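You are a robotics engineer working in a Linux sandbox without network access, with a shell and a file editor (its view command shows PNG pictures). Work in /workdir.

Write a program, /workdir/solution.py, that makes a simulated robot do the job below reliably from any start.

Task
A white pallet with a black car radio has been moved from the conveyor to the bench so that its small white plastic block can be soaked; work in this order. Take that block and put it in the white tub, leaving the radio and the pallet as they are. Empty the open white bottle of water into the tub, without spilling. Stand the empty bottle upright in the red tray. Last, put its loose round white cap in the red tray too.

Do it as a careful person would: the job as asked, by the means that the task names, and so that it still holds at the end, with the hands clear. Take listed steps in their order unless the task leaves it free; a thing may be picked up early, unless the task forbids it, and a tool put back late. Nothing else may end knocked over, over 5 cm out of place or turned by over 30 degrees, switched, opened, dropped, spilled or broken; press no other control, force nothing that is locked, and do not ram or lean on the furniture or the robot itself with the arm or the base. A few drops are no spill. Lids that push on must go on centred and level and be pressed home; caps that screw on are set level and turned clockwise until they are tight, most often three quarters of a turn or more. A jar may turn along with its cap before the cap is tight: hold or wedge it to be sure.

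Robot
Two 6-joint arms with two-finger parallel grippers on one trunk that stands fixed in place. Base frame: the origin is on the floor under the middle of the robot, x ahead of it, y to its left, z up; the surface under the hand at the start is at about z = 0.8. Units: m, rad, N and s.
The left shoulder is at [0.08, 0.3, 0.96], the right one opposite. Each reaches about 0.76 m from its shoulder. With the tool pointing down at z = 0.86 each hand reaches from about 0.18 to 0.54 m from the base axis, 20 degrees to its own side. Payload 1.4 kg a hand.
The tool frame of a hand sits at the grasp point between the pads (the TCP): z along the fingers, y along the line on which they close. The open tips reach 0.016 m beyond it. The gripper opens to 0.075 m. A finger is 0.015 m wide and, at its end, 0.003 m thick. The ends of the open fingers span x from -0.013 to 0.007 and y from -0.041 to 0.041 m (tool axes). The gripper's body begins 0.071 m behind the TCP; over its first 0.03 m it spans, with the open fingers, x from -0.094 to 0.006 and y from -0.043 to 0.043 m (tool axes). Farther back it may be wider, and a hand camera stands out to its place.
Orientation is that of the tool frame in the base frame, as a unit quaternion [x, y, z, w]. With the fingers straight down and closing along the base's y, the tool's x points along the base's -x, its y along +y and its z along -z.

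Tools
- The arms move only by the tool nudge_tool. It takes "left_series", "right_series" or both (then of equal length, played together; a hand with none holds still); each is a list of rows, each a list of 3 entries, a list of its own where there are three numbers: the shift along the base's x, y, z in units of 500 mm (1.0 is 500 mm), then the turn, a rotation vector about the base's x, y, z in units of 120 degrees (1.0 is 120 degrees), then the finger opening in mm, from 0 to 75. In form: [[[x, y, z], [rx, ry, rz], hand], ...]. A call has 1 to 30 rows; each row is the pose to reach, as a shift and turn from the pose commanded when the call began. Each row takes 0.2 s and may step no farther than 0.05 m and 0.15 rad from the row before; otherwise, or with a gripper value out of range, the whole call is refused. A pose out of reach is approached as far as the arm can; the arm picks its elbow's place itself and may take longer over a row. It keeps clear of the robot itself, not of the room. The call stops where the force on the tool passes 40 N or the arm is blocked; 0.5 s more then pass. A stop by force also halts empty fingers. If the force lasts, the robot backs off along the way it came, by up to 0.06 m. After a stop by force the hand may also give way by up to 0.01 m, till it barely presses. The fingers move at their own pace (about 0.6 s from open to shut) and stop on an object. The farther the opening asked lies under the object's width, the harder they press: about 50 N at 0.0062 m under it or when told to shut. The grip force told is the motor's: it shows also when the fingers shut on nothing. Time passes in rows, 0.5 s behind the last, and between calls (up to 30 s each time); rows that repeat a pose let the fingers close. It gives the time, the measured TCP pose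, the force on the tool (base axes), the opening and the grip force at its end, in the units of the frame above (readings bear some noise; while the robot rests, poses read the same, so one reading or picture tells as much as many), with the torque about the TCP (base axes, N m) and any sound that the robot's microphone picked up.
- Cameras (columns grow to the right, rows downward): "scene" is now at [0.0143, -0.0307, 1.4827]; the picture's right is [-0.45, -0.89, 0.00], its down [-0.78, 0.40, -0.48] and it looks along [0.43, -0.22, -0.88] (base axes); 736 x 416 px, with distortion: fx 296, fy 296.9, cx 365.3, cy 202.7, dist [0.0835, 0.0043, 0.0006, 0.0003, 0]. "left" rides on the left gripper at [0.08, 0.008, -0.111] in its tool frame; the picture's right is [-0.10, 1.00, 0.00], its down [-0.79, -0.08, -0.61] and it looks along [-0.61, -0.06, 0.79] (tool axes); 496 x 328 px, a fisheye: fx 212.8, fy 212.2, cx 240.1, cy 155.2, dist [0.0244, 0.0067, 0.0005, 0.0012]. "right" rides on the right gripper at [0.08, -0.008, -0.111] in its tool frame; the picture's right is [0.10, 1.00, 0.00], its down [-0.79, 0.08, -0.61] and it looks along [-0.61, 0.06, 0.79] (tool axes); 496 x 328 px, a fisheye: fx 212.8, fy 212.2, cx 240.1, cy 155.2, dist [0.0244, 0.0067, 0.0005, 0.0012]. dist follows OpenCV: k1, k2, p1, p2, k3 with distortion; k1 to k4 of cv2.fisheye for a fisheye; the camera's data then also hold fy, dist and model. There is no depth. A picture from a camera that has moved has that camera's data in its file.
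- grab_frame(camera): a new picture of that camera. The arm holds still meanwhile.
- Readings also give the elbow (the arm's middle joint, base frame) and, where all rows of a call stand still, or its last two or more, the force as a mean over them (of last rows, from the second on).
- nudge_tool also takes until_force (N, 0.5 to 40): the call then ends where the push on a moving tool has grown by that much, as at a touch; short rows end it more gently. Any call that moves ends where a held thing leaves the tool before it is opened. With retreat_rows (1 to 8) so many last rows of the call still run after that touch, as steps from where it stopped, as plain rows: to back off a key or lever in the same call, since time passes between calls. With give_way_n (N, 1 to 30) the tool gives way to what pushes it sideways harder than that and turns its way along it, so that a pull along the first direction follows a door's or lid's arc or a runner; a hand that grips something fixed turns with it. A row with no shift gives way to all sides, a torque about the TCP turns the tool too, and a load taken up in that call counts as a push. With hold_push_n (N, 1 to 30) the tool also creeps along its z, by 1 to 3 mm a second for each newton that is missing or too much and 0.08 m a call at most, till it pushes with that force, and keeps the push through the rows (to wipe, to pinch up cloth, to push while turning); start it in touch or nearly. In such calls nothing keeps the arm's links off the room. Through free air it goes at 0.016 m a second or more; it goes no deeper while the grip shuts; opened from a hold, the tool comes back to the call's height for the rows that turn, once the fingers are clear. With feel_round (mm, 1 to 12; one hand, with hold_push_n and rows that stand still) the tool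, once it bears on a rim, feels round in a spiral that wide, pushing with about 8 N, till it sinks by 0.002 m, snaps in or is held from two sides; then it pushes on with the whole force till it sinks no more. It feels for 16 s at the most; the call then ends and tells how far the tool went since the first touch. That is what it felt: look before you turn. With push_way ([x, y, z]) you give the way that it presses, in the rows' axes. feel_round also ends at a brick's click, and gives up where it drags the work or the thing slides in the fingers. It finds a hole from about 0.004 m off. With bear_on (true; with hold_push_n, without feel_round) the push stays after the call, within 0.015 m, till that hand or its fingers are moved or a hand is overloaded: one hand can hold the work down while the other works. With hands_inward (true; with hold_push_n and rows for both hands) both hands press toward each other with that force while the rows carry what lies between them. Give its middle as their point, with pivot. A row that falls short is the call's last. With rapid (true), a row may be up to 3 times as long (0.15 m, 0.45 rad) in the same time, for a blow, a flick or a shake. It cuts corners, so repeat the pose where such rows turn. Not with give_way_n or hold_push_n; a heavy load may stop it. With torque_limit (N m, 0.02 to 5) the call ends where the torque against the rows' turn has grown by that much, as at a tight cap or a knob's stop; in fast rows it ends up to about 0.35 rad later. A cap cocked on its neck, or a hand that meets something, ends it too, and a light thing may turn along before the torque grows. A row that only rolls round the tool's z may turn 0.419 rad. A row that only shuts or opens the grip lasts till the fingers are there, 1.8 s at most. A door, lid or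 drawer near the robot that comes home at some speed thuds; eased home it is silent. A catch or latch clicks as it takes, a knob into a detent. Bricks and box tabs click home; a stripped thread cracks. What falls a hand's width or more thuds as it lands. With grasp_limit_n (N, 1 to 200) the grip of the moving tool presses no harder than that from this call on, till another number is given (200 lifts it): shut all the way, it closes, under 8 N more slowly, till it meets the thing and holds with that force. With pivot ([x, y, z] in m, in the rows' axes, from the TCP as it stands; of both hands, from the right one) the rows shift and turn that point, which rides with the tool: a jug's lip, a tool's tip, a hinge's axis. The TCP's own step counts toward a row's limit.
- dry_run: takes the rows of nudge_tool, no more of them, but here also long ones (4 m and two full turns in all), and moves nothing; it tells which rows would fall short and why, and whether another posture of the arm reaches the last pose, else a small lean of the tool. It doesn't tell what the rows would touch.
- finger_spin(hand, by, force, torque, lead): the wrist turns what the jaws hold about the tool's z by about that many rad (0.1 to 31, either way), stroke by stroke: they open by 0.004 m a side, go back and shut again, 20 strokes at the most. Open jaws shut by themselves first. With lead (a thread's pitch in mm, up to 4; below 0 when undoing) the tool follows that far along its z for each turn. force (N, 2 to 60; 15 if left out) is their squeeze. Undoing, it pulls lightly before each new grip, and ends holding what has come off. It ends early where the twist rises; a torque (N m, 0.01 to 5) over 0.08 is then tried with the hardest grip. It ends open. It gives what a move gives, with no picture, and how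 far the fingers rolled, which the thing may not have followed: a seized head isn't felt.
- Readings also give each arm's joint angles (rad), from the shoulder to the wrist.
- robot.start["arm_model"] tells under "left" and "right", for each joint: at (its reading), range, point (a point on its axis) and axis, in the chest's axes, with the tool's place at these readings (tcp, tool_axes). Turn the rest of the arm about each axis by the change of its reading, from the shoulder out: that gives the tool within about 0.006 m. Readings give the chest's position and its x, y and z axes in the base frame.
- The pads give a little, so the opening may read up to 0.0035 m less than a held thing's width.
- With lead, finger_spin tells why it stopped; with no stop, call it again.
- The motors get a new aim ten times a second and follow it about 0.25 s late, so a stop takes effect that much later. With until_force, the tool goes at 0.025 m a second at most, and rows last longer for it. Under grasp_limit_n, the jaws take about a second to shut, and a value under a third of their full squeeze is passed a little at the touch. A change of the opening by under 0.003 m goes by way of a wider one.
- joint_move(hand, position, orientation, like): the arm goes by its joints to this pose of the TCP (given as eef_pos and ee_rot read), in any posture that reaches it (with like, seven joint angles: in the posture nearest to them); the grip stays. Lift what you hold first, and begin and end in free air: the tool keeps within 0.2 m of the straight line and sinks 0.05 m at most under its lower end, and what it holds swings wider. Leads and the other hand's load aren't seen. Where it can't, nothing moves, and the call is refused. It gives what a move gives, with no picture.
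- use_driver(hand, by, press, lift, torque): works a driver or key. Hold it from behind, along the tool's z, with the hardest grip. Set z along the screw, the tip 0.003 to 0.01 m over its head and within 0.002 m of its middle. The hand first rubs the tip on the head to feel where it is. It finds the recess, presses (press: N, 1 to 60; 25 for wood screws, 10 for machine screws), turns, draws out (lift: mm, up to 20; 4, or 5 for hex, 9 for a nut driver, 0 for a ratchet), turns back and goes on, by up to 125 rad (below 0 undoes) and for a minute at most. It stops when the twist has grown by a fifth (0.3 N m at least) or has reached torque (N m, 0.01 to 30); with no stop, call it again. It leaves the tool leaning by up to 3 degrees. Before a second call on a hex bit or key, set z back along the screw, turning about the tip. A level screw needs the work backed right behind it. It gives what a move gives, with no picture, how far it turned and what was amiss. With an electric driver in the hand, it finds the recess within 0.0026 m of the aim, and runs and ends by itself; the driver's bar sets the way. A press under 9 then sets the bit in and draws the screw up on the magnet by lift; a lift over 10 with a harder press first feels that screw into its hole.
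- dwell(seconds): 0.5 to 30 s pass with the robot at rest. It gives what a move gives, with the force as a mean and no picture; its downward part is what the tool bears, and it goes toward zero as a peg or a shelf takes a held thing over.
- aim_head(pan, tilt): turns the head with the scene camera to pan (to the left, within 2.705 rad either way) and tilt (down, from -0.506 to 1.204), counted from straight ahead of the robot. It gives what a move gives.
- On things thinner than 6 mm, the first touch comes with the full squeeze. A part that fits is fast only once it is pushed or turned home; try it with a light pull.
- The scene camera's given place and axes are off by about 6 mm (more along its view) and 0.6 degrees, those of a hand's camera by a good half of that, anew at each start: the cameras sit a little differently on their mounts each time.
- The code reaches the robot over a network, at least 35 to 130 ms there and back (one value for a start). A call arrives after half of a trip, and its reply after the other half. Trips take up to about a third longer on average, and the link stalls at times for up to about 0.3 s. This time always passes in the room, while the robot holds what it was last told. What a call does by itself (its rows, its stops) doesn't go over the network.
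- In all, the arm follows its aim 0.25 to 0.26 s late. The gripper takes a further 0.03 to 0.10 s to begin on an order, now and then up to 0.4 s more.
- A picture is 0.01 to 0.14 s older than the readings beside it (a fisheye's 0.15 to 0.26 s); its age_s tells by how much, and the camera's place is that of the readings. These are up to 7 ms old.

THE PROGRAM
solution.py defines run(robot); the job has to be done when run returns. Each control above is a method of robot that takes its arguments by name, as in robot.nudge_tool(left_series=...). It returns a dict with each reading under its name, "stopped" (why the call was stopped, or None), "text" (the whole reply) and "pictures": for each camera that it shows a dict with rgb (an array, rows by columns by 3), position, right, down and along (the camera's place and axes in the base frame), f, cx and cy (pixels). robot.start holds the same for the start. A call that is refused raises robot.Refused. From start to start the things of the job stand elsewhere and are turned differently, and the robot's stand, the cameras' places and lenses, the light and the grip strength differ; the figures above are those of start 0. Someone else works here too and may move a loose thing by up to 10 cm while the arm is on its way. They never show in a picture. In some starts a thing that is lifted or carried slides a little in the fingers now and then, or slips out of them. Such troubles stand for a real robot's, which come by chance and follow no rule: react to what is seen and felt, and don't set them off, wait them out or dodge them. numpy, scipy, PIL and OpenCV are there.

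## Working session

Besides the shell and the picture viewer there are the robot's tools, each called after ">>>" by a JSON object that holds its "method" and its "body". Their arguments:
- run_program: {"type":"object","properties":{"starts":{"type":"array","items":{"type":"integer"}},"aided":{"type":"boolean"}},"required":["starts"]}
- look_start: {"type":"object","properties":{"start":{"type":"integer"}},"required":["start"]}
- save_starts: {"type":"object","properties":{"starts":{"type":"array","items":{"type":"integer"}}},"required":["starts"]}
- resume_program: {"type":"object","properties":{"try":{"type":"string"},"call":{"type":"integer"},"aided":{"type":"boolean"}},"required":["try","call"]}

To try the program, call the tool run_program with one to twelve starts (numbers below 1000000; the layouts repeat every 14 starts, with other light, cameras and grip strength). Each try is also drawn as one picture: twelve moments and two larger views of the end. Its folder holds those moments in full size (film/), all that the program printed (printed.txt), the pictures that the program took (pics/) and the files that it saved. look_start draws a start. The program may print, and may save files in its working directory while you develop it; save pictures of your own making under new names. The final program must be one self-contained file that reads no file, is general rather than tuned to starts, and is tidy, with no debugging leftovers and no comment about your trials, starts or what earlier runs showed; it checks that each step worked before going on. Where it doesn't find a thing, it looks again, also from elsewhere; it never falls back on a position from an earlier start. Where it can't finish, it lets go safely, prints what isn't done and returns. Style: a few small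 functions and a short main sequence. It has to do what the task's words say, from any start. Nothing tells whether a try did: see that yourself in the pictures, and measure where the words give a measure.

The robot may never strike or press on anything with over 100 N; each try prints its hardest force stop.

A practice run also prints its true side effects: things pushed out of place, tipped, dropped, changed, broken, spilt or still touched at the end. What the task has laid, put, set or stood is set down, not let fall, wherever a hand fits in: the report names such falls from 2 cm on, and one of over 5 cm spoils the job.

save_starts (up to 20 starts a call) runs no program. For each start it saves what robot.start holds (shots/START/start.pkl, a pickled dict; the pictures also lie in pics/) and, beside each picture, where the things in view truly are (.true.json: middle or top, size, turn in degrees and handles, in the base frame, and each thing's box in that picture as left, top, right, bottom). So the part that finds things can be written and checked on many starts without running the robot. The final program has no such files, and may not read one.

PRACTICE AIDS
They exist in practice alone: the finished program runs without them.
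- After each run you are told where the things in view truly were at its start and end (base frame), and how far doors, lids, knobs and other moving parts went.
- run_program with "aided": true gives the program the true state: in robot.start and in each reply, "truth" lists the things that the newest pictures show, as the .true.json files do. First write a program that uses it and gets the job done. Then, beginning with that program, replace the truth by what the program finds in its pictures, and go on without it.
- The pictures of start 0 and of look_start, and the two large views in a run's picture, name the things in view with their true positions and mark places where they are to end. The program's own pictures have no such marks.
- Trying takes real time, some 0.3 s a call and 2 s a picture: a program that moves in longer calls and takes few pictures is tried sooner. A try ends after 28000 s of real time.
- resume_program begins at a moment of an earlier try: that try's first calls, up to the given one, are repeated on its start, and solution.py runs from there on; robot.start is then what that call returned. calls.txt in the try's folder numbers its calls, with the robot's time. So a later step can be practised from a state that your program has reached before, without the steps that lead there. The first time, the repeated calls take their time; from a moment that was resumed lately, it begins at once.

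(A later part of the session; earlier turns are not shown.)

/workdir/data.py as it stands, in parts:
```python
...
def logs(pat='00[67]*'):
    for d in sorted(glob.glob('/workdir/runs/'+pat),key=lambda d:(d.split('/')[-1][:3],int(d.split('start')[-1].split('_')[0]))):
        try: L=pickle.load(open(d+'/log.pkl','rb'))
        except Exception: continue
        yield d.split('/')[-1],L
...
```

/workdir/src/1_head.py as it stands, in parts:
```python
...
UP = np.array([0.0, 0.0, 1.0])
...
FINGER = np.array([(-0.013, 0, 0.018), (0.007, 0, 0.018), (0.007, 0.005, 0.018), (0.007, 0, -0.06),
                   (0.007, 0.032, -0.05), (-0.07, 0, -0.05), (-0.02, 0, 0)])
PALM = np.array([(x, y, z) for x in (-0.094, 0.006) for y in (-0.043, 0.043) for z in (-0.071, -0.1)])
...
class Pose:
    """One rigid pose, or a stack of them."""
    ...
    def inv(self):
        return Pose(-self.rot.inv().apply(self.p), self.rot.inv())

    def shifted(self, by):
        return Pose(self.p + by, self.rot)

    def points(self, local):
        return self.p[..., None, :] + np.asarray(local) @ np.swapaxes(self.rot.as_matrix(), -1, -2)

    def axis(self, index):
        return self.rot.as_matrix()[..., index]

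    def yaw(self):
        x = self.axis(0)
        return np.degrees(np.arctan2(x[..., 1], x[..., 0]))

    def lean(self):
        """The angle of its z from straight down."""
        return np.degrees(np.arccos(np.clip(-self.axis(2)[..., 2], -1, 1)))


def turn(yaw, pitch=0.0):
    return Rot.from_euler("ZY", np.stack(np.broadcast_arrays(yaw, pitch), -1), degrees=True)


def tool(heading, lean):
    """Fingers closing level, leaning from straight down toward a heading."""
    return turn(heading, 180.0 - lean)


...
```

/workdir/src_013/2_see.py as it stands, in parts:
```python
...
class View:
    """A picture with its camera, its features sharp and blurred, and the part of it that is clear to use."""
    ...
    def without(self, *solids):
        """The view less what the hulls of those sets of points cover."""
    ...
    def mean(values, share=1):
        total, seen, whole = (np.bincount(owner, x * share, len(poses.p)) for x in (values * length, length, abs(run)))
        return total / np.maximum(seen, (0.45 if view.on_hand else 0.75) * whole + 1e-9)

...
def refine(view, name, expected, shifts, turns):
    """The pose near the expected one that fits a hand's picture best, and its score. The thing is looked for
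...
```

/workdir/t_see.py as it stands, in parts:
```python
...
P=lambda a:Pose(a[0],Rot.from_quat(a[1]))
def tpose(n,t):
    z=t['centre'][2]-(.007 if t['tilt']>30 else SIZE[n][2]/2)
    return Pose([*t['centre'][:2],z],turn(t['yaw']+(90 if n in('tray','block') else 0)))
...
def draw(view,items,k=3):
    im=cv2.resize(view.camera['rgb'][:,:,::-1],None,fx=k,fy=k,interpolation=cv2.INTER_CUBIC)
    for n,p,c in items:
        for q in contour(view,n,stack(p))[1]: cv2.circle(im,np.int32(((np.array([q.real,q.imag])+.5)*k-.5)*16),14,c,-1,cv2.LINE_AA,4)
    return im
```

```bash
cd /workdir && awk -F'[][]' '$2>60 && $2<151' runs/019_start60/debug.txt | cut -c1-220 | head -60; cat testplan.py
```

```text
  [62.4] reach [-2.1  0.1 -1.7]
  [64.6] closed [-1.2  0.1 -1.6] 0.0496
  [66.0] release merit 0.02 heading -5 lean 31
  [66.0] travel [0.049 0.044 0.045] [0.357 0.054 0.91 ]
  [73.0] held 0.98 [ 4.3 -0.6 -5.1] [ 0.3 -1.5  0.1]
  [73.0] sight tub 1.04 change [-4.5  3.1 -3.8] offset [-23.4   3.   -4.3] twist [-4.  -0.3 -0.3]
  [77.2] stage [ 1.  -2.7  9.1]
  [78.8] stage [-0.6  0.4  5.9]
  [80.2] stage [ 0.5 -0.6  2.1]
  [80.2] foot [ 0.453 -0.1    0.81 ] [ 0.5 -0.6  2.1]
  [84.0] travel [0.045 0.045 0.05 ] [0.356 0.245 0.986]
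  [85.1] reach [ -0.9   3.1 -14.9]
  [92.9] search tub 1.09 [ 0.4 -0.1 86.6]
  [92.9] search bottle 0.91 [ 0.6 -0.1  1.8]
  [92.9] search tray 1.07 [ 0.4 -0.3  8.8]
  [92.9] search cap 1.18 [ 0.4  0.  -7.2]
  [92.9] search block 0.85 [  0.5  -0.1 179.9]
  [92.9] survey {'tub': (array([ 0.443, -0.095]), 87), 'bottle': (array([ 0.61 , -0.108]), 2), 'tray': (array([ 0.427, -0.257]), 9), 'cap': (array([0.384, 0.009]), -7), 'block': (array([ 0.461, -0.099]), 180)} shade 0.13
  [92.9] take bottle right merit 0.017 heading 65 lean 56
  [92.9] travel [0.05  0.044 0.044] [ 0.426 -0.363  1.001]
  [108.0] sight bottle 0.74 change [ 0.8 -4.6 -6.9] offset [-22.6  -1.5  -6.9] twist [ 0.003  0.319 -0.609]
  [111.2] sight bottle 0.77 change [-0.306  0.013 -0.02 ] offset [-22.9  -1.5  -6.9] twist [ 0.095  0.432 -0.382]
  [114.6] sight bottle 0.85 change [ 1.297 -0.243 -0.779] offset [-21.6  -1.7  -7.7] twist [ 0.274  0.72  -0.33 ]
  [117.6] sight bottle 0.86 change [ 0.77  -0.047  0.414] offset [-20.9  -1.8  -7.3] twist [ 0.544  0.197 -0.581]
  [121.5] reach [0.571 0.35  0.807]
  [123.6] closed [3.4 2.  1.3] 0.0576
  [125.4] reach [ -3.5  -2.8 -31.4]
  [126.7] look 40.0 25 -1 0.26 0.028091198154690796
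  [126.7] travel [0.049 0.049 0.05 ] [ 0.466 -0.051  0.97 ]
  [129.5] reach [-1.8 -1.4 15.8]
  [134.0] held 1.03 [ 2.2 -0.9 -1.5] [ 0. -5. -0.]
  [134.0] sight tub 1.12 change [ 1.4 -3.2  2.5] offset [-19.5  -5.   -4.7] twist [ 2.4  1.2 -3.2]
  [134.0] pour [-70. -70. -70. -70. -70. -70. -70. -70. -70. -70.] [15 15 15 15 15 15 15 15 15 15] [0.16 0.13 0.11 0.11 0.11 0.11 0.12 0.12 0.12 0.12] [ 0.     0.     0.     0.     0.     0.     0.     0.     0.    -0.01
  [134.0] travel [0.05  0.029 0.029] [ 0.382 -0.021  0.94 ]
  [145.9] held 1.04 [ 0.2  0.5 -1.8] [ 0.381 -0.933 -0.184]
  [145.9] entry 0.32 [ 8.6 18.1  2.4]
  [150.1] reach [-0.141  0.652 -0.288]
exec(open('t_see.py').read()); exec(open('src/3_arm.py').read())
from util import start
np.set_printoptions(precision=3,suppress=True,linewidth=250)
class FA(Arm):
    def reading(s): return getattr(s,'at',None) or Arm.reading(s)
    def width(s): return SIZE[s.held][1] if s.held else .075
    def move(s,*w,**k): s.at=w[-1]
def desc(h,g): return 'h%.0f l%.0f'%((h*g).yaw(),h.lean())
def work(a):
    n,L=a; l=[l for l in L if l['tag']=='survey'][0]; S=Scene(); t0=time.time(); out=[]
    class R: start=start(int(n.split('start')[1]))
    S.things={k:tpose(k,l['truth'][k]) for k in THINGS}; S.clutter=map_clutter(View(l['pic']).without(*(solid(k,p,1.15) for k,p in S.things.items())))
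    A,B=FA(R,S,'left'),FA(R,S,'right'); A.at=A.parking; B.at=B.parking
    def tr(arm,g): travel(S,arm,g); out.append('T'+str((DBG[-1][1]*1000).round().astype(int))+'%.2f'%DBG[-1][2][2])
    m,h,g=plan_grasp(S,A,'block'); tr(A,h.shifted(.042*(UP-h.axis(2)))); m2,h2=plan_release(S,A,'block',g,'tub'); out.append(f'block {desc(h,g)} {m:.3f} -> {desc(h2,g)} {m2:.3f}')
    A.held,A.grip,A.at='block',g,h.shifted(.05*UP); tr(A,h2.shifted(.075*UP)); A.held=None; A.at=h2.shifted(.065*UP); tr(A,A.parking); del S.things['block']
    m,h,g=plan_grasp(S,B,'bottle'); st=h.shifted(-.11*h.axis(2)+.02*UP)*Pose(np.zeros(3),turn(0.,h.lean()-45)); tr(B,st); out.append(f'bottle {desc(h,g)} {m:.3f} marg {B.posture(stack(h))[0]}')
    B.held,B.grip,B.at='bottle',g,h.shifted(.075*UP); k=plan_look(S,B,'tub'); out.append('\n        look %d %d %d %.2f %.3f'%DBG[-1][1:]); tr(B,k)
    p=plan_pour(S,B); out.append('pour %d %d %.3f'%(DBG[-1][1][4],DBG[-1][2][4],DBG[-1][6])); tr(B,p[0]); tr(B,B.parking); del S.things['bottle']
    k=plan_look(S,B,'tray'); out.append('\n        look %d %d %d %.2f %.3f'%DBG[-1][1:]); tr(B,k); h=plan_stand(S,[A,B],B); out.append(f'stand {desc(h,g)} {DBG[-1][1]}'); tr(B,h.shifted(.08*UP))
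    S.things['bottle']=h*g; B.held=None; B.at=B.parking
    for arm in (A,B):
        m,h,g=plan_grasp(S,arm,'cap'); m2,h2=plan_release(S,arm,'cap',g,'tray'); out.append(f'cap{arm.side[0]} {desc(h,g)} {m:.3f} -> {desc(h2,g)} {m2:.3f}')
    return n[4:]+' '+' '.join(out).replace('np.float64','')+' %.0fs'%(time.time()-t0)
if __name__=='__main__':
    from multiprocessing import Pool
    for r in Pool(2).map(work,list(logs('00[67]*'))): print(r)
    class R: start=start(0)
    B=FA(R,Scene(),'right'); print(B.posture(stack(Pose([0.36,-.27,1.04],tool(30.,15.))))[0],B.posture(stack(B.parking))[0])
```

```bash
cd /workdir && cat t_see.py | head -40; cat > t_piv.py <<'E'
exec(open('testplan.py').read().split('def work')[0])
for pat in ('019*','014*'):
  for n,L in logs(pat):
    o=[]
    for i,l in enumerate(L):
        if l['held']=='bottle' and l['tag']=='sight':
            b=P(l['hand'])*P(l['grip']); t=l['truth']['bottle']
            o.append('%s%.0f:gl%.0f z%.0f est%.0f true%.0f'%(l['name'][:2],l['clock'],P(l['grip']).inv().lean(),1000*P(l['grip']).inv().p[2],180-b.lean(),t['tilt']))
    print(n,' | '.join(o))
E
OMP_NUM_THREADS=1 python3 t_piv.py
```

```text
import sys,time; sys.path.insert(0,'/workdir')
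from data import *
DBG=[]
def debug(*a): DBG.append(a)
def log(*a,**k): pass
exec(open('src/1_head.py').read()); exec(open('src/2_see.py').read())
np.set_printoptions(precision=2,suppress=True,linewidth=200)
P=lambda a:Pose(a[0],Rot.from_quat(a[1]))
def tpose(n,t):
    z=t['centre'][2]-(.007 if t['tilt']>30 else SIZE[n][2]/2)
    return Pose([*t['centre'][:2],z],turn(t['yaw']+(90 if n in('tray','block') else 0)))
def stack(p): return Pose(p.p[None],Rot.concatenate([p.rot]))
def draw(view,items,k=3):
    im=cv2.resize(view.camera['rgb'][:,:,::-1],None,fx=k,fy=k,interpolation=cv2.INTER_CUBIC)
    for n,p,c in items:
        for q in contour(view,n,stack(p))[1]: cv2.circle(im,np.int32(((np.array([q.real,q.imag])+.5)*k-.5)*16),14,c,-1,cv2.LINE_AA,4)
    return im
019_start60 tu134:gl52 z76 est27 true31 | tu146:gl51 z78 est54 true56 | tr198:gl45 z76 est10 true21 | tr202:gl39 z75 est4 true19 | tr235:gl43 z78 est19 true23 | tr274:gl47 z78 est22 true25 | tr278:gl45 z78 est19 true22 | tr294:gl39 z79 est6 true3
019_start65 tu135:gl54 z73 est28 true37 | tu146:gl55 z72 est55 true65 | tr199:gl54 z73 est19 true32 | tr203:gl54 z73 est19 true30 | tr218:gl56 z66 est2 true8
019_start67 tu134:gl56 z70 est25 true30 | tu145:gl59 z72 est59 true62 | tr201:gl57 z78 est26 true26 | tr217:gl54 z78 est2 true2
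019_start68 tu108:gl67 z76 est41 true38 | tu112:gl62 z76 est38 true41 | tu124:gl65 z77 est58 true60 | tr176:gl66 z77 est28 true27 | tr180:gl65 z77 est28 true28 | tr195:gl65 z77 est0 true4
019_start69 tu112:gl51 z76 est17 true22 | tu116:gl52 z77 est17 true19 | tu128:gl53 z77 est55 true55 | tr184:gl51 z77 est26 true28 | tr189:gl52 z77 est26 true27 | tr203:gl49 z77 est3 true1
019_start73 tu108:gl61 z75 est36 true36 | tu112:gl61 z74 est36 true36 | tu127:gl57 z76 est51 true55 | tr183:gl55 z72 est25 true26 | tr188:gl57 z73 est27 true27 | tr202:gl59 z70 est2 true2
014_start52 tu161:gl64 z72 est39 true37 | tu173:gl62 z74 est52 true53 | tr227:gl52 z83 est17 true13 | tr231:gl46 z85 est12 true12 | tr246:gl41 z87 est5 true1
014_start53 tu111:gl61 z65 est27 true26 | tu116:gl64 z63 est30 true31 | tu125:gl63 z64 est55 true55 | tr175:gl64 z63 est33 true35 | tr179:gl63 z64 est34 true33 | tr195:gl63 z64 est0 true4
014_start54 tu104:gl55 z75 est25 true29 | tu117:gl57 z77 est57 true59 | tr165:gl57 z76 est27 true28 | tr169:gl58 z76 est29 true28 | tr184:gl58 z76 est0 true3
014_start56 tu104:gl61 z73 est26 true32 | tu108:gl62 z72 est28 true29 | tu118:gl62 z72 est55 true55 | tr170:gl56 z74 est31 true32 | tr174:gl55 z75 est31 true33 | tr190:gl55 z75 est0 true3
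014_start59 tu103:gl57 z76 est32 true33 | tu108:gl56 z76 est31 true31 | tu123:gl56 z75 est55 true60 | tr172:gl53 z76 est28 true30 | tr176:gl49 z74 est24 true30 | tr189:gl49 z73 est0 true6
014_start63 tu95:gl62 z75 est38 true37 | tu99:gl62 z75 est37 true37 | tu111:gl61 z74 est54 true56 | tr158:gl54 z71 est29 true38 | tr162:gl54 z71 est30 true37 | tr178:gl49 z72 est4 true8
```

```bash
cd /workdir && cat t_show.py; cat data.py; cat > t_piv2.py <<'E'
exec(open('testplan.py').read().split('def work')[0])
ims=[]
for pat,cl in (('019_start60',(134,198,202)),('019_start65',(135,199,218))):
  for n,L in logs(pat):
    g0=[l for l in L if l['tag']=='final' and l['name']=='bottle'][0]; g0=P(g0['hand']).inv()*P(g0['expected'])
    for i,l in enumerate(L):
        if l['held']=='bottle' and l['tag']=='sight' and round(l['clock']) in cl:
            v=View(l['pic']); h=P(l['hand']); gg=Pose(g0.p,P(l['grip']).rot)
            ims.append(draw(v,[('bottle',h*P(l['grip']),(0,0,255)),('bottle',h*g0,(0,255,0))],2)[:, 170:810])
cv2.imwrite('v/a.png',np.vstack([np.hstack(ims[:3]),np.hstack(ims[3:])]))
E
OMP_NUM_THREADS=1 python3 t_piv2.py
```

```text
exec(open('t_see.py').read())
run=sys.argv[1]; idx=sys.argv[2:]
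for n,L in logs(run):
    if not idx: print(n,[(i,l['tag'],l['name'],round(l['clock'])) for i,l in enumerate(L)]); continue
    H=[]
    for i in map(int,idx):
        l=L[i]; v=View(l['pic']); items=[(l['name'],P(l[k]),c) for k,c in(('expected',(0,0,255)),('seen',(0,255,0))) if l[k]]
        im=draw(v,items,1) if l["pic"]["model"]=="fisheye" else cv2.resize(l["pic"]["rgb"][110:274,244:492,::-1],(496,328),interpolation=cv2.INTER_CUBIC)
        H.append(label(im,f"{i} {l['tag']} {l['name']} {l['clock']:.0f} {l['score'] or 0:.2f}"))
    tile(H,min(3,len(H)))
import pickle,glob,numpy as np,cv2
def logs(pat='00[67]*'):
    for d in sorted(glob.glob('/workdir/runs/'+pat),key=lambda d:(d.split('/')[-1][:3],int(d.split('start')[-1].split('_')[0]))):
        try: L=pickle.load(open(d+'/log.pkl','rb'))
        except Exception: continue
        yield d.split('/')[-1],L
def tile(H,cols,out='v/a.png'):
    H=list(H)
    while len(H)%cols: H.append(H[0]*0)
    cv2.imwrite(out,np.vstack([np.hstack(H[i:i+cols]) for i in range(0,len(H),cols)]))
def label(im,t):
    im=np.ascontiguousarray(im); cv2.putText(im,t,(4,im.shape[0]-6),0,.5,(0,0,0),3); cv2.putText(im,t,(4,im.shape[0]-6),0,.5,(0,255,255),1); return im
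```

View /workdir/v/a.png

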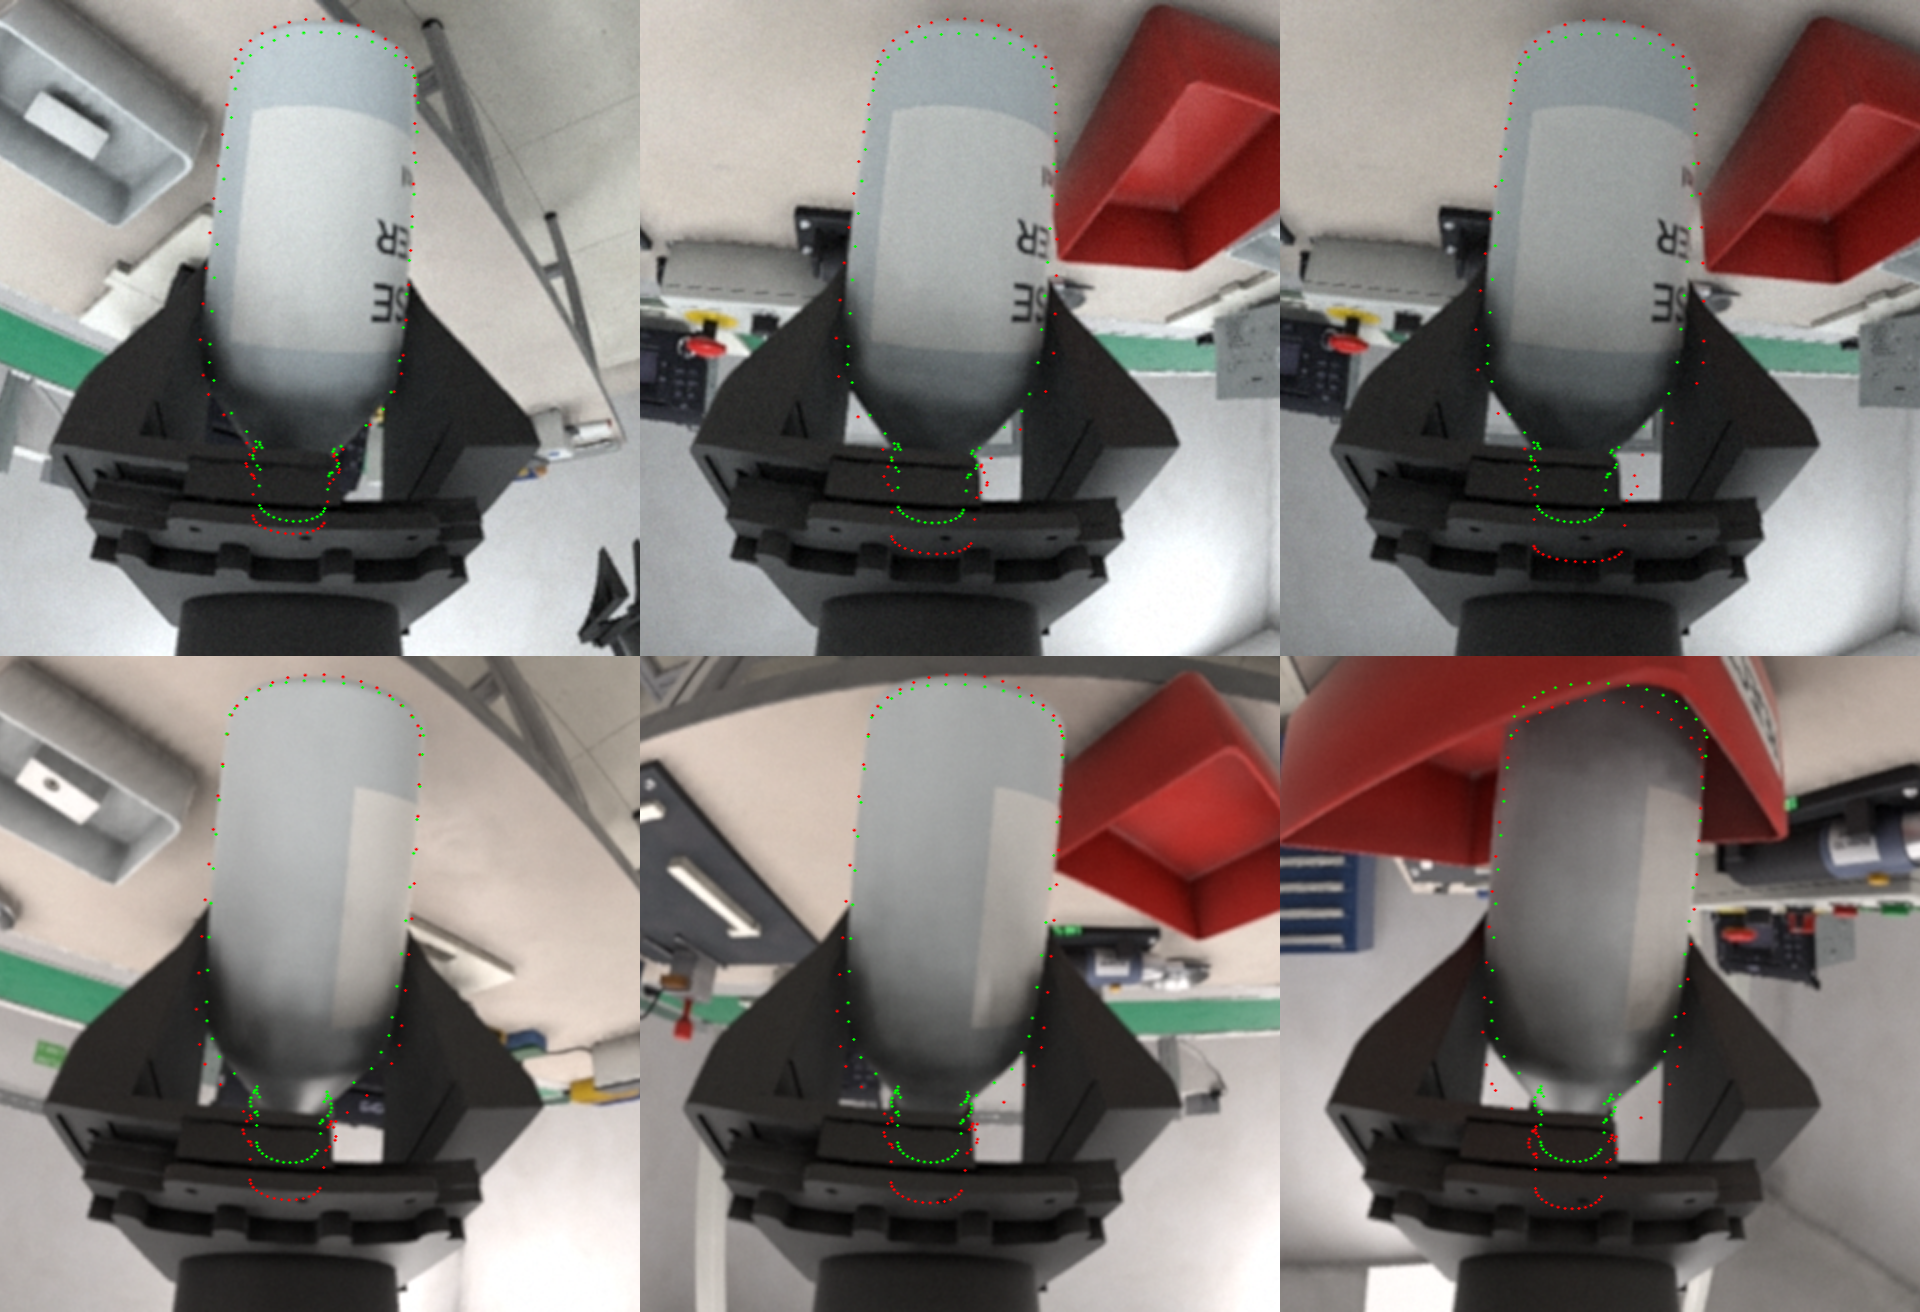

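```bash
cd /workdir && cat > t_piv3.py <<'E'
exec(open('testplan.py').read().split('def work')[0])
from multiprocessing import Pool
cases=[]
for pat in ('019*','014*','013*','012*'):
  for n,L in logs(pat):
    g0=None
    for i,l in enumerate(L):
        if l['tag']=='final' and l['name']=='bottle': f=l; g0=None
        if l['held']=='bottle' and l['tag']=='sight' and l['score']>.9:
            h=P(f['hand']); g0=h.inv()*Pose(P(f['expected']).p,turn(float(np.degrees(np.arctan2(h.axis(2)[1],h.axis(2)[0])))))
            g0.p[1]=0
            cases.append((n,l,g0))
def truth_grip(l):
    box=tpose(l['name'],l['truth'][l['name']]); seen=P(l['seen'])
    if abs((box.yaw()-P(l['expected']).yaw()+180)%360-180)>90: box=box*Pose(np.zeros(3),turn(180.))
    h=box*seen.inv()*P(l['hand']); t=l['truth']['bottle']; c=h.inv().points([t['centre']])[0]
    leans=np.arange(25,90,.5); tl=np.degrees(np.arccos((h.rot*tool(0.,leans).inv()).apply(UP)[:,2]))
    ok=leans>h.lean() if h.lean()<42 and abs(h.axis(1)[2])<.15 else leans>0
    e=np.where(ok,abs(tl-t['tilt']),99); lean=leans[e.argmin()]; rot=tool(0.,lean).inv()
    return Pose(c-rot.apply([0,0,.074]),rot), (h.lean()<42 and abs(h.axis(1)[2])<.15)
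def work(a):
    n,l,g0=a; tg,ok=truth_grip(l)
    if not ok: return None
    h=P(l['hand']); v=View(l['pic']); fin=FINGER+[0,l['width']/2,0]
    v1=v.without(*map(h.points,(fin,fin*[1,-1,1],PALM))); v2=v.without(h.points(PALM))
    def err(g): 
        d=tg.inv()*g; return [*(d.points([[0,0,0]])[0][[0,2]]*1000),d.points([[0,0,.148]])[0][0]*1000,g.inv().lean()-tg.inv().lean()]
    out=[err(g0),err(P(l['grip']))]
    for view,sh,tu in ((v1,[.003,.003,.02],[2,18,1]),(v2,[.012,.003,.02],[2,18,1]),(v2,[.003,.003,.02],[2,18,1])):
        s,seen=refine(view,'bottle',(h*g0).shifted(-.005*UP),sh,tu); out.append(err(h.inv()*seen))
    return n,l['clock'],np.array(out)
R=[r for r in Pool(2).map(work,cases) if r]
np.set_printoptions(precision=0)
for n,c,o in R: print(n,round(c),*o.round().astype(int).tolist())
E=np.array([r[2] for r in R]); np.set_printoptions(precision=1); print('mean',E.mean(0),'rms',np.sqrt((E**2).mean(0)),'max',abs(E).max(0),sep='\n')
E
time OMP_NUM_THREADS=1 python3 t_piv3.py
```

```text
019_start60 134 [5, 0, 8, 1] [4, -2, -5, -3] [0, -3, 15, 6] [4, -2, -2, -2] [0, -3, 15, 6]
019_start60 198 [-3, 9, 2, 2] [0, 7, -26, -10] [-4, 6, -3, 0] [-3, 6, -10, -3] [3, 1, -1, -2]
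019_start60 202 [-3, 9, 3, 2] [3, 7, -35, -15] [2, 1, 0, -1] [-5, 7, -6, 0] [2, 1, 0, -1]
019_start60 235 [-5, 7, 14, 7] [1, 2, -13, -6] [3, -3, 4, 0] [-5, 4, 0, 2] [4, -4, 6, 1]
019_start60 274 [-10, 11, 10, 8] [-8, 8, -11, -1] [-9, 5, 11, 8] [0, 0, -2, -1] [0, 0, -2, -1]
019_start60 278 [-9, 11, 12, 8] [-5, 7, -12, -3] [-2, 1, 4, 2] [-6, 7, -6, 0] [-1, 0, 3, 2]
019_start65 135 [-2, -3, -3, -1] [3, -2, -27, -11] [-2, -5, 1, 1] [-1, -4, -7, -2] [-3, -4, -1, 1]
019_start65 199 [-11, 5, -11, 0] [-8, 6, -37, -11] [-13, 3, -10, 1] [-11, 3, -15, -2] [-11, 3, -12, 0]
019_start65 203 [-11, 4, -10, 0] [-9, 5, -35, -10] [-11, 2, -10, 0] [-10, 2, -15, -2] [-11, 2, -10, 0]
019_start67 134 [3, -2, -8, -4] [-2, 3, -22, -8] [-6, 1, 1, 3] [-4, 0, -6, -1] [-4, 0, -4, 0]
019_start67 201 [-4, 4, 4, 3] [-4, 0, -3, 0] [0, -1, -6, -2] [-3, -1, -4, -1] [-2, 0, -3, 0]
019_start68 108 [5, -3, -2, -2] [-1, 0, 3, 2] [0, 0, 3, 1] [-1, -1, 1, 1] [0, 0, 3, 1]
019_start68 112 [4, -4, -3, -3] [1, -1, -7, -3] [-1, -1, 2, 1] [2, -1, -5, -3] [-1, -1, 1, 1]
019_start68 176 [-7, 1, -14, -3] [-11, 3, -11, 0] [-10, 3, -11, 0] [-11, 3, -11, 0] [-12, 4, -9, 1]
019_start68 180 [-7, 2, -14, -3] [-11, 3, -11, 0] [-10, 3, -11, 0] [-9, 3, -15, -2] [-10, 3, -12, -1]
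019_start69 112 [-4, 2, 1, 2] [-2, -2, -9, -3] [-3, -1, -4, 0] [-2, -2, -8, -2] [-3, -2, -5, -1]
019_start69 116 [-6, 4, 0, 2] [-5, 0, -9, -1] [-6, 0, -6, 0] [-6, 0, -6, 0] [-6, 0, -6, 0]
019_start69 184 [-7, 11, 4, 4] [-6, 6, -10, -1] [-3, 2, 0, 1] [-6, 6, -8, -1] [0, 2, -2, -1]
019_start69 189 [-6, 11, 3, 3] [-6, 6, -8, -1] [1, 1, -4, -2] [-8, 7, -6, 1] [3, 0, -6, -3]
019_start73 108 [3, 3, 0, -1] [-6, 3, -4, 1] [-4, 1, 11, 6] [-1, 1, -10, -4] [-5, 3, 5, 4]
019_start73 112 [8, 1, 4, -1] [-1, 1, 1, 1] [-3, 1, 11, 5] [1, 0, -1, -1] [0, -2, 14, 5]
019_start73 183 [12, -3, 17, 2] [1, -1, -5, -2] [0, -5, 27, 11] [1, -2, -2, -1] [10, -10, 20, 4]
019_start73 188 [11, -2, 18, 3] [-1, 0, 1, 1] [-1, -5, 27, 11] [0, -1, -1, 0] [20, -13, 12, -3]
014_start52 161 [-3, -3, -12, -3] [-5, -2, -9, -2] [-4, -2, -9, -2] [-5, -2, -10, -2] [-8, -1, -5, 1]
014_start52 227 [-21, 20, 18, 15] [-8, 8, 3, 5] [-9, 8, 3, 5] [-2, 5, -10, -3] [-3, 6, -7, -2]
014_start52 231 [-21, 20, 17, 15] [-5, 6, -7, -1] [-8, 7, -1, 3] [-5, 6, -8, -1] [-5, 5, -7, -1]
014_start53 111 [-4, -11, -10, -2] [0, -3, -8, -3] [1, -3, -9, -4] [1, -3, -10, -4] [1, -3, -10, -4]
014_start53 175 [0, -9, -1, 0] [-2, 0, 2, 1] [-3, 0, 4, 3] [-1, 0, 1, 1] [-1, 0, 1, 1]
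014_start53 179 [-3, -8, -3, 0] [-3, 1, 0, 1] [-3, 1, 0, 1] [-2, 1, -1, 0] [-2, 1, -1, 0]
014_start54 104 [3, -1, 6, 1] [3, -1, -5, -3] [-3, -2, 13, 6] [3, -2, -2, -2] [-2, -2, 12, 5]
014_start54 165 [-6, 5, 0, 2] [-6, 4, -7, 0] [8, -2, -8, -6] [-6, 4, -7, 0] [6, -2, -3, -4]
014_start54 169 [-9, 5, -2, 3] [-11, 5, -8, 1] [-11, 4, 3, 5] [-10, 5, -9, 1] [-11, 3, 3, 5]
014_start56 104 [-1, 0, -4, -1] [-2, -1, -6, -2] [-1, -1, -6, -2] [-1, -2, -7, -2] [0, -2, -7, -3]
014_start56 108 [-3, 2, -4, 0] [-4, 1, -5, 0] [-4, 1, -5, 0] [-4, 0, -6, -1] [-4, 0, -5, -1]
014_start56 170 [-7, 3, 6, 5] [-4, 0, -6, -1] [-4, 1, 1, 2] [-2, 0, -8, -2] [-4, 1, -2, 1]
014_start56 174 [-8, 1, 4, 4] [-3, -2, -10, -3] [-6, -1, -3, 1] [-5, -1, -8, -1] [-4, -3, 2, 2]
014_start59 103 [-2, 6, -2, 0] [-6, 6, -4, 1] [-6, 6, -4, 1] [-7, 6, -3, 1] [-7, 6, -2, 2]
014_start59 108 [-4, 4, -4, 0] [-7, 2, -7, 0] [-10, 3, 0, 4] [-8, 3, -5, 1] [-9, 3, -2, 3]
014_start59 172 [3, 2, 6, 1] [3, 1, -3, -2] [-1, 1, 12, 5] [5, -1, -4, -4] [1, 0, 11, 4]
014_start59 176 [4, 1, 5, 1] [3, 2, -13, -6] [0, 1, 5, 2] [3, -1, 1, -1] [-1, 0, 13, 6]
014_start63 95 [-1, -1, -4, -1] [-4, -3, -5, 0] [-5, -3, -1, 1] [-2, -4, -8, -3] [-6, -4, 8, 5]
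014_start63 99 [-1, 0, -3, -1] [-3, -2, -4, 0] [-4, -2, -2, 1] [2, -4, -12, -5] [-5, -3, 7, 5]
014_start63 158 [1, 1, 1, 0] [-1, 2, -20, -8] [-4, -2, 12, 6] [-4, 0, -2, 1] [-5, -2, 12, 6]
014_start63 162 [-1, 1, 0, 0] [-2, 2, -22, -8] [-5, -3, 10, 6] [-4, -1, -5, 0] [-5, -3, 10, 6]
013_start28 102 [-2, -8, -15, -5] [-2, -2, -9, -3] [-3, -1, -9, -2] [0, -3, -9, -4] [-1, -3, -10, -3]
013_start28 105 [-5, -10, -14, -3] [-6, -3, -8, -1] [-7, -3, -7, 0] [-7, -3, -7, 0] [-7, -3, -7, 0]
013_start28 164 [1, -6, -5, -2] [-3, 0, 2, 2] [-2, 0, 1, 1] [-2, 0, 1, 1] [-2, 0, 1, 1]
013_start28 168 [1, -6, -7, -3] [-2, 0, -2, 0] [-2, 0, -2, 0] [-1, -21, -7, -2] [-3, 0, -2, 0]
013_start29 96 [-3, 5, -1, 1] [-4, 3, -5, 0] [-3, 3, -4, 0] [-4, 2, -5, -1] [-4, 2, -1, 1]
013_start29 99 [-3, 6, 0, 1] [-4, 4, -3, 1] [-6, 4, 4, 4] [-4, 3, -2, 1] [-4, 3, -1, 1]
013_start29 158 [-9, 9, -3, 2] [-8, 4, -7, 0] [-11, 7, -1, 4] [-7, 1, -11, -2] [-3, 2, -7, -2]
013_start29 162 [-11, 8, -4, 3] [-13, 6, -5, 3] [-12, 6, -1, 5] [-12, 5, -6, 2] [-4, 1, -8, -2]
013_start31 140 [-1, 2, 3, 2] [-3, 0, 1, 1] [-4, 0, 4, 3] [2, -3, -7, -4] [-4, 0, 5, 3]
013_start31 144 [0, 1, 6, 2] [5, -3, -9, -5] [-2, -1, 10, 5] [3, -3, -3, -2] [0, -2, 2, 1]
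013_start31 168 [-14, 7, -1, 5] [-10, 3, -14, -1] [-13, 5, -4, 4] [-8, 3, -17, -3] [-10, 3, -11, 0]
013_start31 172 [-12, 4, 3, 6] [-9, 0, -10, 0] [-12, 3, -1, 4] [-6, -1, -14, -3] [-8, 0, -7, 1]
013_start31 176 [-11, 4, 4, 6] [-6, -1, -11, -2] [-10, 2, 0, 4] [-5, -1, -13, -3] [-7, -1, -7, 0]
013_start31 200 [-10, 11, 10, 8] [-3, 5, -8, -2] [-8, 7, 7, 6] [-3, 4, -8, -2] [-4, 5, -4, 0]
013_start31 222 [-6, 5, 14, 8] [2, -1, -5, -2] [-2, 0, 11, 5] [3, -2, -5, -3] [-1, -1, 7, 3]
013_start31 225 [-5, 4, 16, 8] [2, -2, -3, -2] [-3, -1, 14, 6] [2, -3, -1, -1] [-2, -2, 12, 5]
013_start31 254 [-26, 23, 15, 16] [-10, 6, -11, 0] [-10, 6, -8, 1] [-9, 5, -10, 0] [-9, 5, -9, 0]
013_start31 281 [-26, 27, 21, 19] [-4, 2, -10, -2] [-4, 2, -10, -2] [-3, 2, -10, -3] [-4, 2, -11, -3]
013_start38 99 [-3, -4, -12, -3] [-2, -4, -14, -5] [-3, -2, -8, -2] [-2, -4, -13, -4] [-2, -4, -12, -4]
013_start38 156 [-5, 1, -9, -1] [-1, 1, -12, -4] [-5, 3, -6, -1] [0, 1, -14, -5] [-1, 1, -12, -4]
013_start38 160 [-5, 0, -9, -1] [-5, 1, -6, 0] [-6, 1, -5, 0] [-3, -1, -10, -2] [-3, -1, -9, -2]
013_start44 98 [-3, 5, -3, 0] [-9, 1, -12, -1] [1, 5, -6, -2] [-8, 1, -14, -2] [5, 2, -12, -7]
013_start44 102 [-3, 6, 0, 1] [-8, 0, -15, -3] [-8, 5, -4, 2] [-7, 0, -15, -3] [5, 4, -9, -6]
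013_start44 162 [4, 6, 5, 1] [-4, 4, -19, -5] [-10, -1, 23, 13] [-7, 0, -9, 0] [15, 2, -7, -8]
013_start44 165 [-1, 10, 5, 2] [-11, 1, -13, -1] [-15, 9, 19, 13] [-10, 1, -13, -1] [-14, 9, 19, 13]
013_start48 98 [-6, 0, -8, -1] [-7, 0, -12, -2] [-8, -1, -4, 2] [-7, 0, -12, -2] [-7, 0, -10, -1]
013_start48 102 [-4, 0, -6, -1] [-5, -1, -10, -2] [-5, -2, -6, 0] [-3, -1, -13, -4] [-6, -2, -1, 2]
013_start48 161 [-10, 5, -1, 3] [-8, 3, -7, 0] [-8, 3, -5, 1] [-8, 3, -7, 1] [-8, 3, -6, 1]
013_start48 165 [-10, 4, -1, 3] [-8, 3, -6, 1] [-8, 3, -5, 1] [-9, 3, -6, 1] [-8, 3, -6, 1]
012_start22 123 [0, 2, -3, -1] [-1, -13, -11, -4] [-5, -4, 3, 3] [-1, 0, -11, -4] [-5, -4, 4, 4]
012_start22 127 [-5, 1, -7, 0] [-6, -18, -14, -3] [-11, -3, 3, 6] [-7, -2, -15, -3] [-10, -4, 3, 5]
012_start22 131 [-5, 2, -4, 0] [-6, -24, -12, -3] [-11, -1, 6, 7] [-6, -2, -14, -3] [-10, -3, 4, 5]
012_start22 190 [-2, 8, 2, 2] [0, -32, -6, -2] [-1, -2, 2, 1] [-2, 6, -5, -1] [-2, 9, 0, 1]
012_start22 193 [-5, 6, 0, 2] [-6, -33, -6, 0] [-4, -4, 0, 1] [-5, 4, -7, -1] [-9, 1, 8, 7]
012_start23 98 [-10, -1, -6, 1] [-8, -13, -12, -2] [-6, -12, -10, -2] [-8, -1, -12, -1] [-6, -12, -11, -2]
012_start23 102 [-6, -4, -3, 1] [-6, -23, -6, 0] [-5, -22, -3, 1] [-3, -13, -13, -4] [-2, -16, -8, -2]
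012_start23 158 [-12, -2, 2, 5] [-8, -20, -5, 1] [-6, -12, -1, 2] [-5, -4, -13, -3] [-6, -11, -2, 2]
012_start23 162 [-19, 2, -2, 6] [-12, -13, -16, -1] [-16, 2, -8, 3] [-13, 1, -18, -2] [-16, 2, -8, 3]
012_start23 165 [-20, 3, -4, 6] [-14, -12, -17, -1] [-17, 2, -10, 3] [-16, 1, -14, 0] [-16, 2, -11, 2]
012_start24 92 [-3, -4, -12, -4] [-6, 0, -7, -1] [-6, 0, -7, 0] [-3, -1, -9, -2] [-3, -1, -8, -2]
012_start24 96 [-5, -4, -12, -3] [-7, 0, -8, 0] [-7, 0, -8, 0] [-4, -15, -15, -4] [-5, -1, -9, -2]
012_start24 152 [-7, 3, -9, -1] [-12, 9, 0, 4] [-9, 8, -4, 2] [-7, 7, -6, 0] [-7, 7, -6, 0]
012_start24 157 [-5, 0, -9, -2] [-7, 5, -4, 1] [-8, 5, -4, 1] [-7, 4, -6, 0] [-7, 4, -4, 1]
012_start26 94 [5, -1, 2, -1] [0, 1, 3, 1] [2, -16, 4, 1] [1, 1, 1, 0] [1, 1, 2, 0]
012_start26 152 [-11, 2, -4, 3] [-16, 3, -2, 6] [-9, 4, -7, 1] [-9, 2, -13, -1] [-3, -3, -14, -4]
012_start26 156 [-12, 1, -5, 3] [-17, 2, -3, 6] [-11, 2, -8, 1] [-11, 3, -11, 0] [-12, 3, -7, 2]
012_start27 99 [-3, -1, 2, 2] [-2, -2, -4, 0] [-4, -2, 5, 3] [-2, -2, -3, 0] [-3, -1, -2, 0]
012_start27 103 [-4, 0, 1, 2] [-3, 0, -4, 0] [-6, -1, 5, 4] [-2, 0, -10, -3] [-4, 0, -3, 0]
012_start27 161 [-10, 8, -5, 2] [-12, 4, -7, 2] [-12, 6, -1, 4] [-5, 6, -23, -7] [-13, 7, -3, 4]
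012_start27 165 [-10, 7, -4, 3] [-5, 1, -10, -2] [-5, 1, -10, -2] [-7, 4, -15, -3] [-6, 2, -8, 0]
012_start30 98 [-1, 1, 4, 2] [-3, -11, -2, 0] [-6, 0, 4, 4] [-2, -1, -6, -1] [-6, 0, 4, 4]
012_start30 102 [-1, 1, 2, 1] [-3, -17, -12, -3] [-6, -1, 1, 3] [-5, -2, -4, 0] [-5, -1, 0, 2]
012_start30 171 [-8, 7, -1, 3] [-12, -12, -5, 3] [-12, 6, 0, 5] [-9, 5, -11, -1] [-12, 5, -1, 4]
012_start30 175 [-10, 8, -1, 3] [-9, -10, -16, -3] [-13, 3, 7, 8] [-9, -2, -16, -3] [-12, 3, 6, 7]
012_start34 99 [-3, -7, -9, -2] [-9, -3, -5, 1] [-9, -3, -5, 1] [-6, -5, -12, -3] [-9, -3, -7, 1]
012_start34 103 [-4, -8, -8, -2] [-9, -4, -6, 1] [-8, -4, -5, 1] [-4, -6, -14, -4] [-8, -4, -5, 1]
012_start34 160 [-6, 1, -5, 0] [-10, 5, -2, 3] [-7, 4, -4, 1] [-7, 3, -8, 0] [-6, 3, -8, -1]
mean
[[-4.9  2.7 -0.5  1.7]
 [-4.9 -1.2 -8.7 -1.5]
 [-5.6  0.4  0.1  2.2]
 [-4.3  0.2 -8.3 -1.5]
 [-4.  -0.1 -1.8  0.9]]
rms
[[ 8.3  6.9  7.8  4.5]
 [ 6.6  7.9 11.5  3.7]
 [ 7.2  4.6  8.   4. ]
 [ 5.9  4.2  9.6  2.3]
 [ 6.9  4.   7.7  3.3]]
max
[[26.4 26.8 21.1 18.7]
 [17.1 33.4 36.5 15. ]
 [16.7 22.  27.3 13.2]
 [15.6 20.8 23.3  7. ]
 [19.7 15.7 20.5 12.8]]
real	4m50.710s
user	9m7.688s
sys	0m20.240s
```

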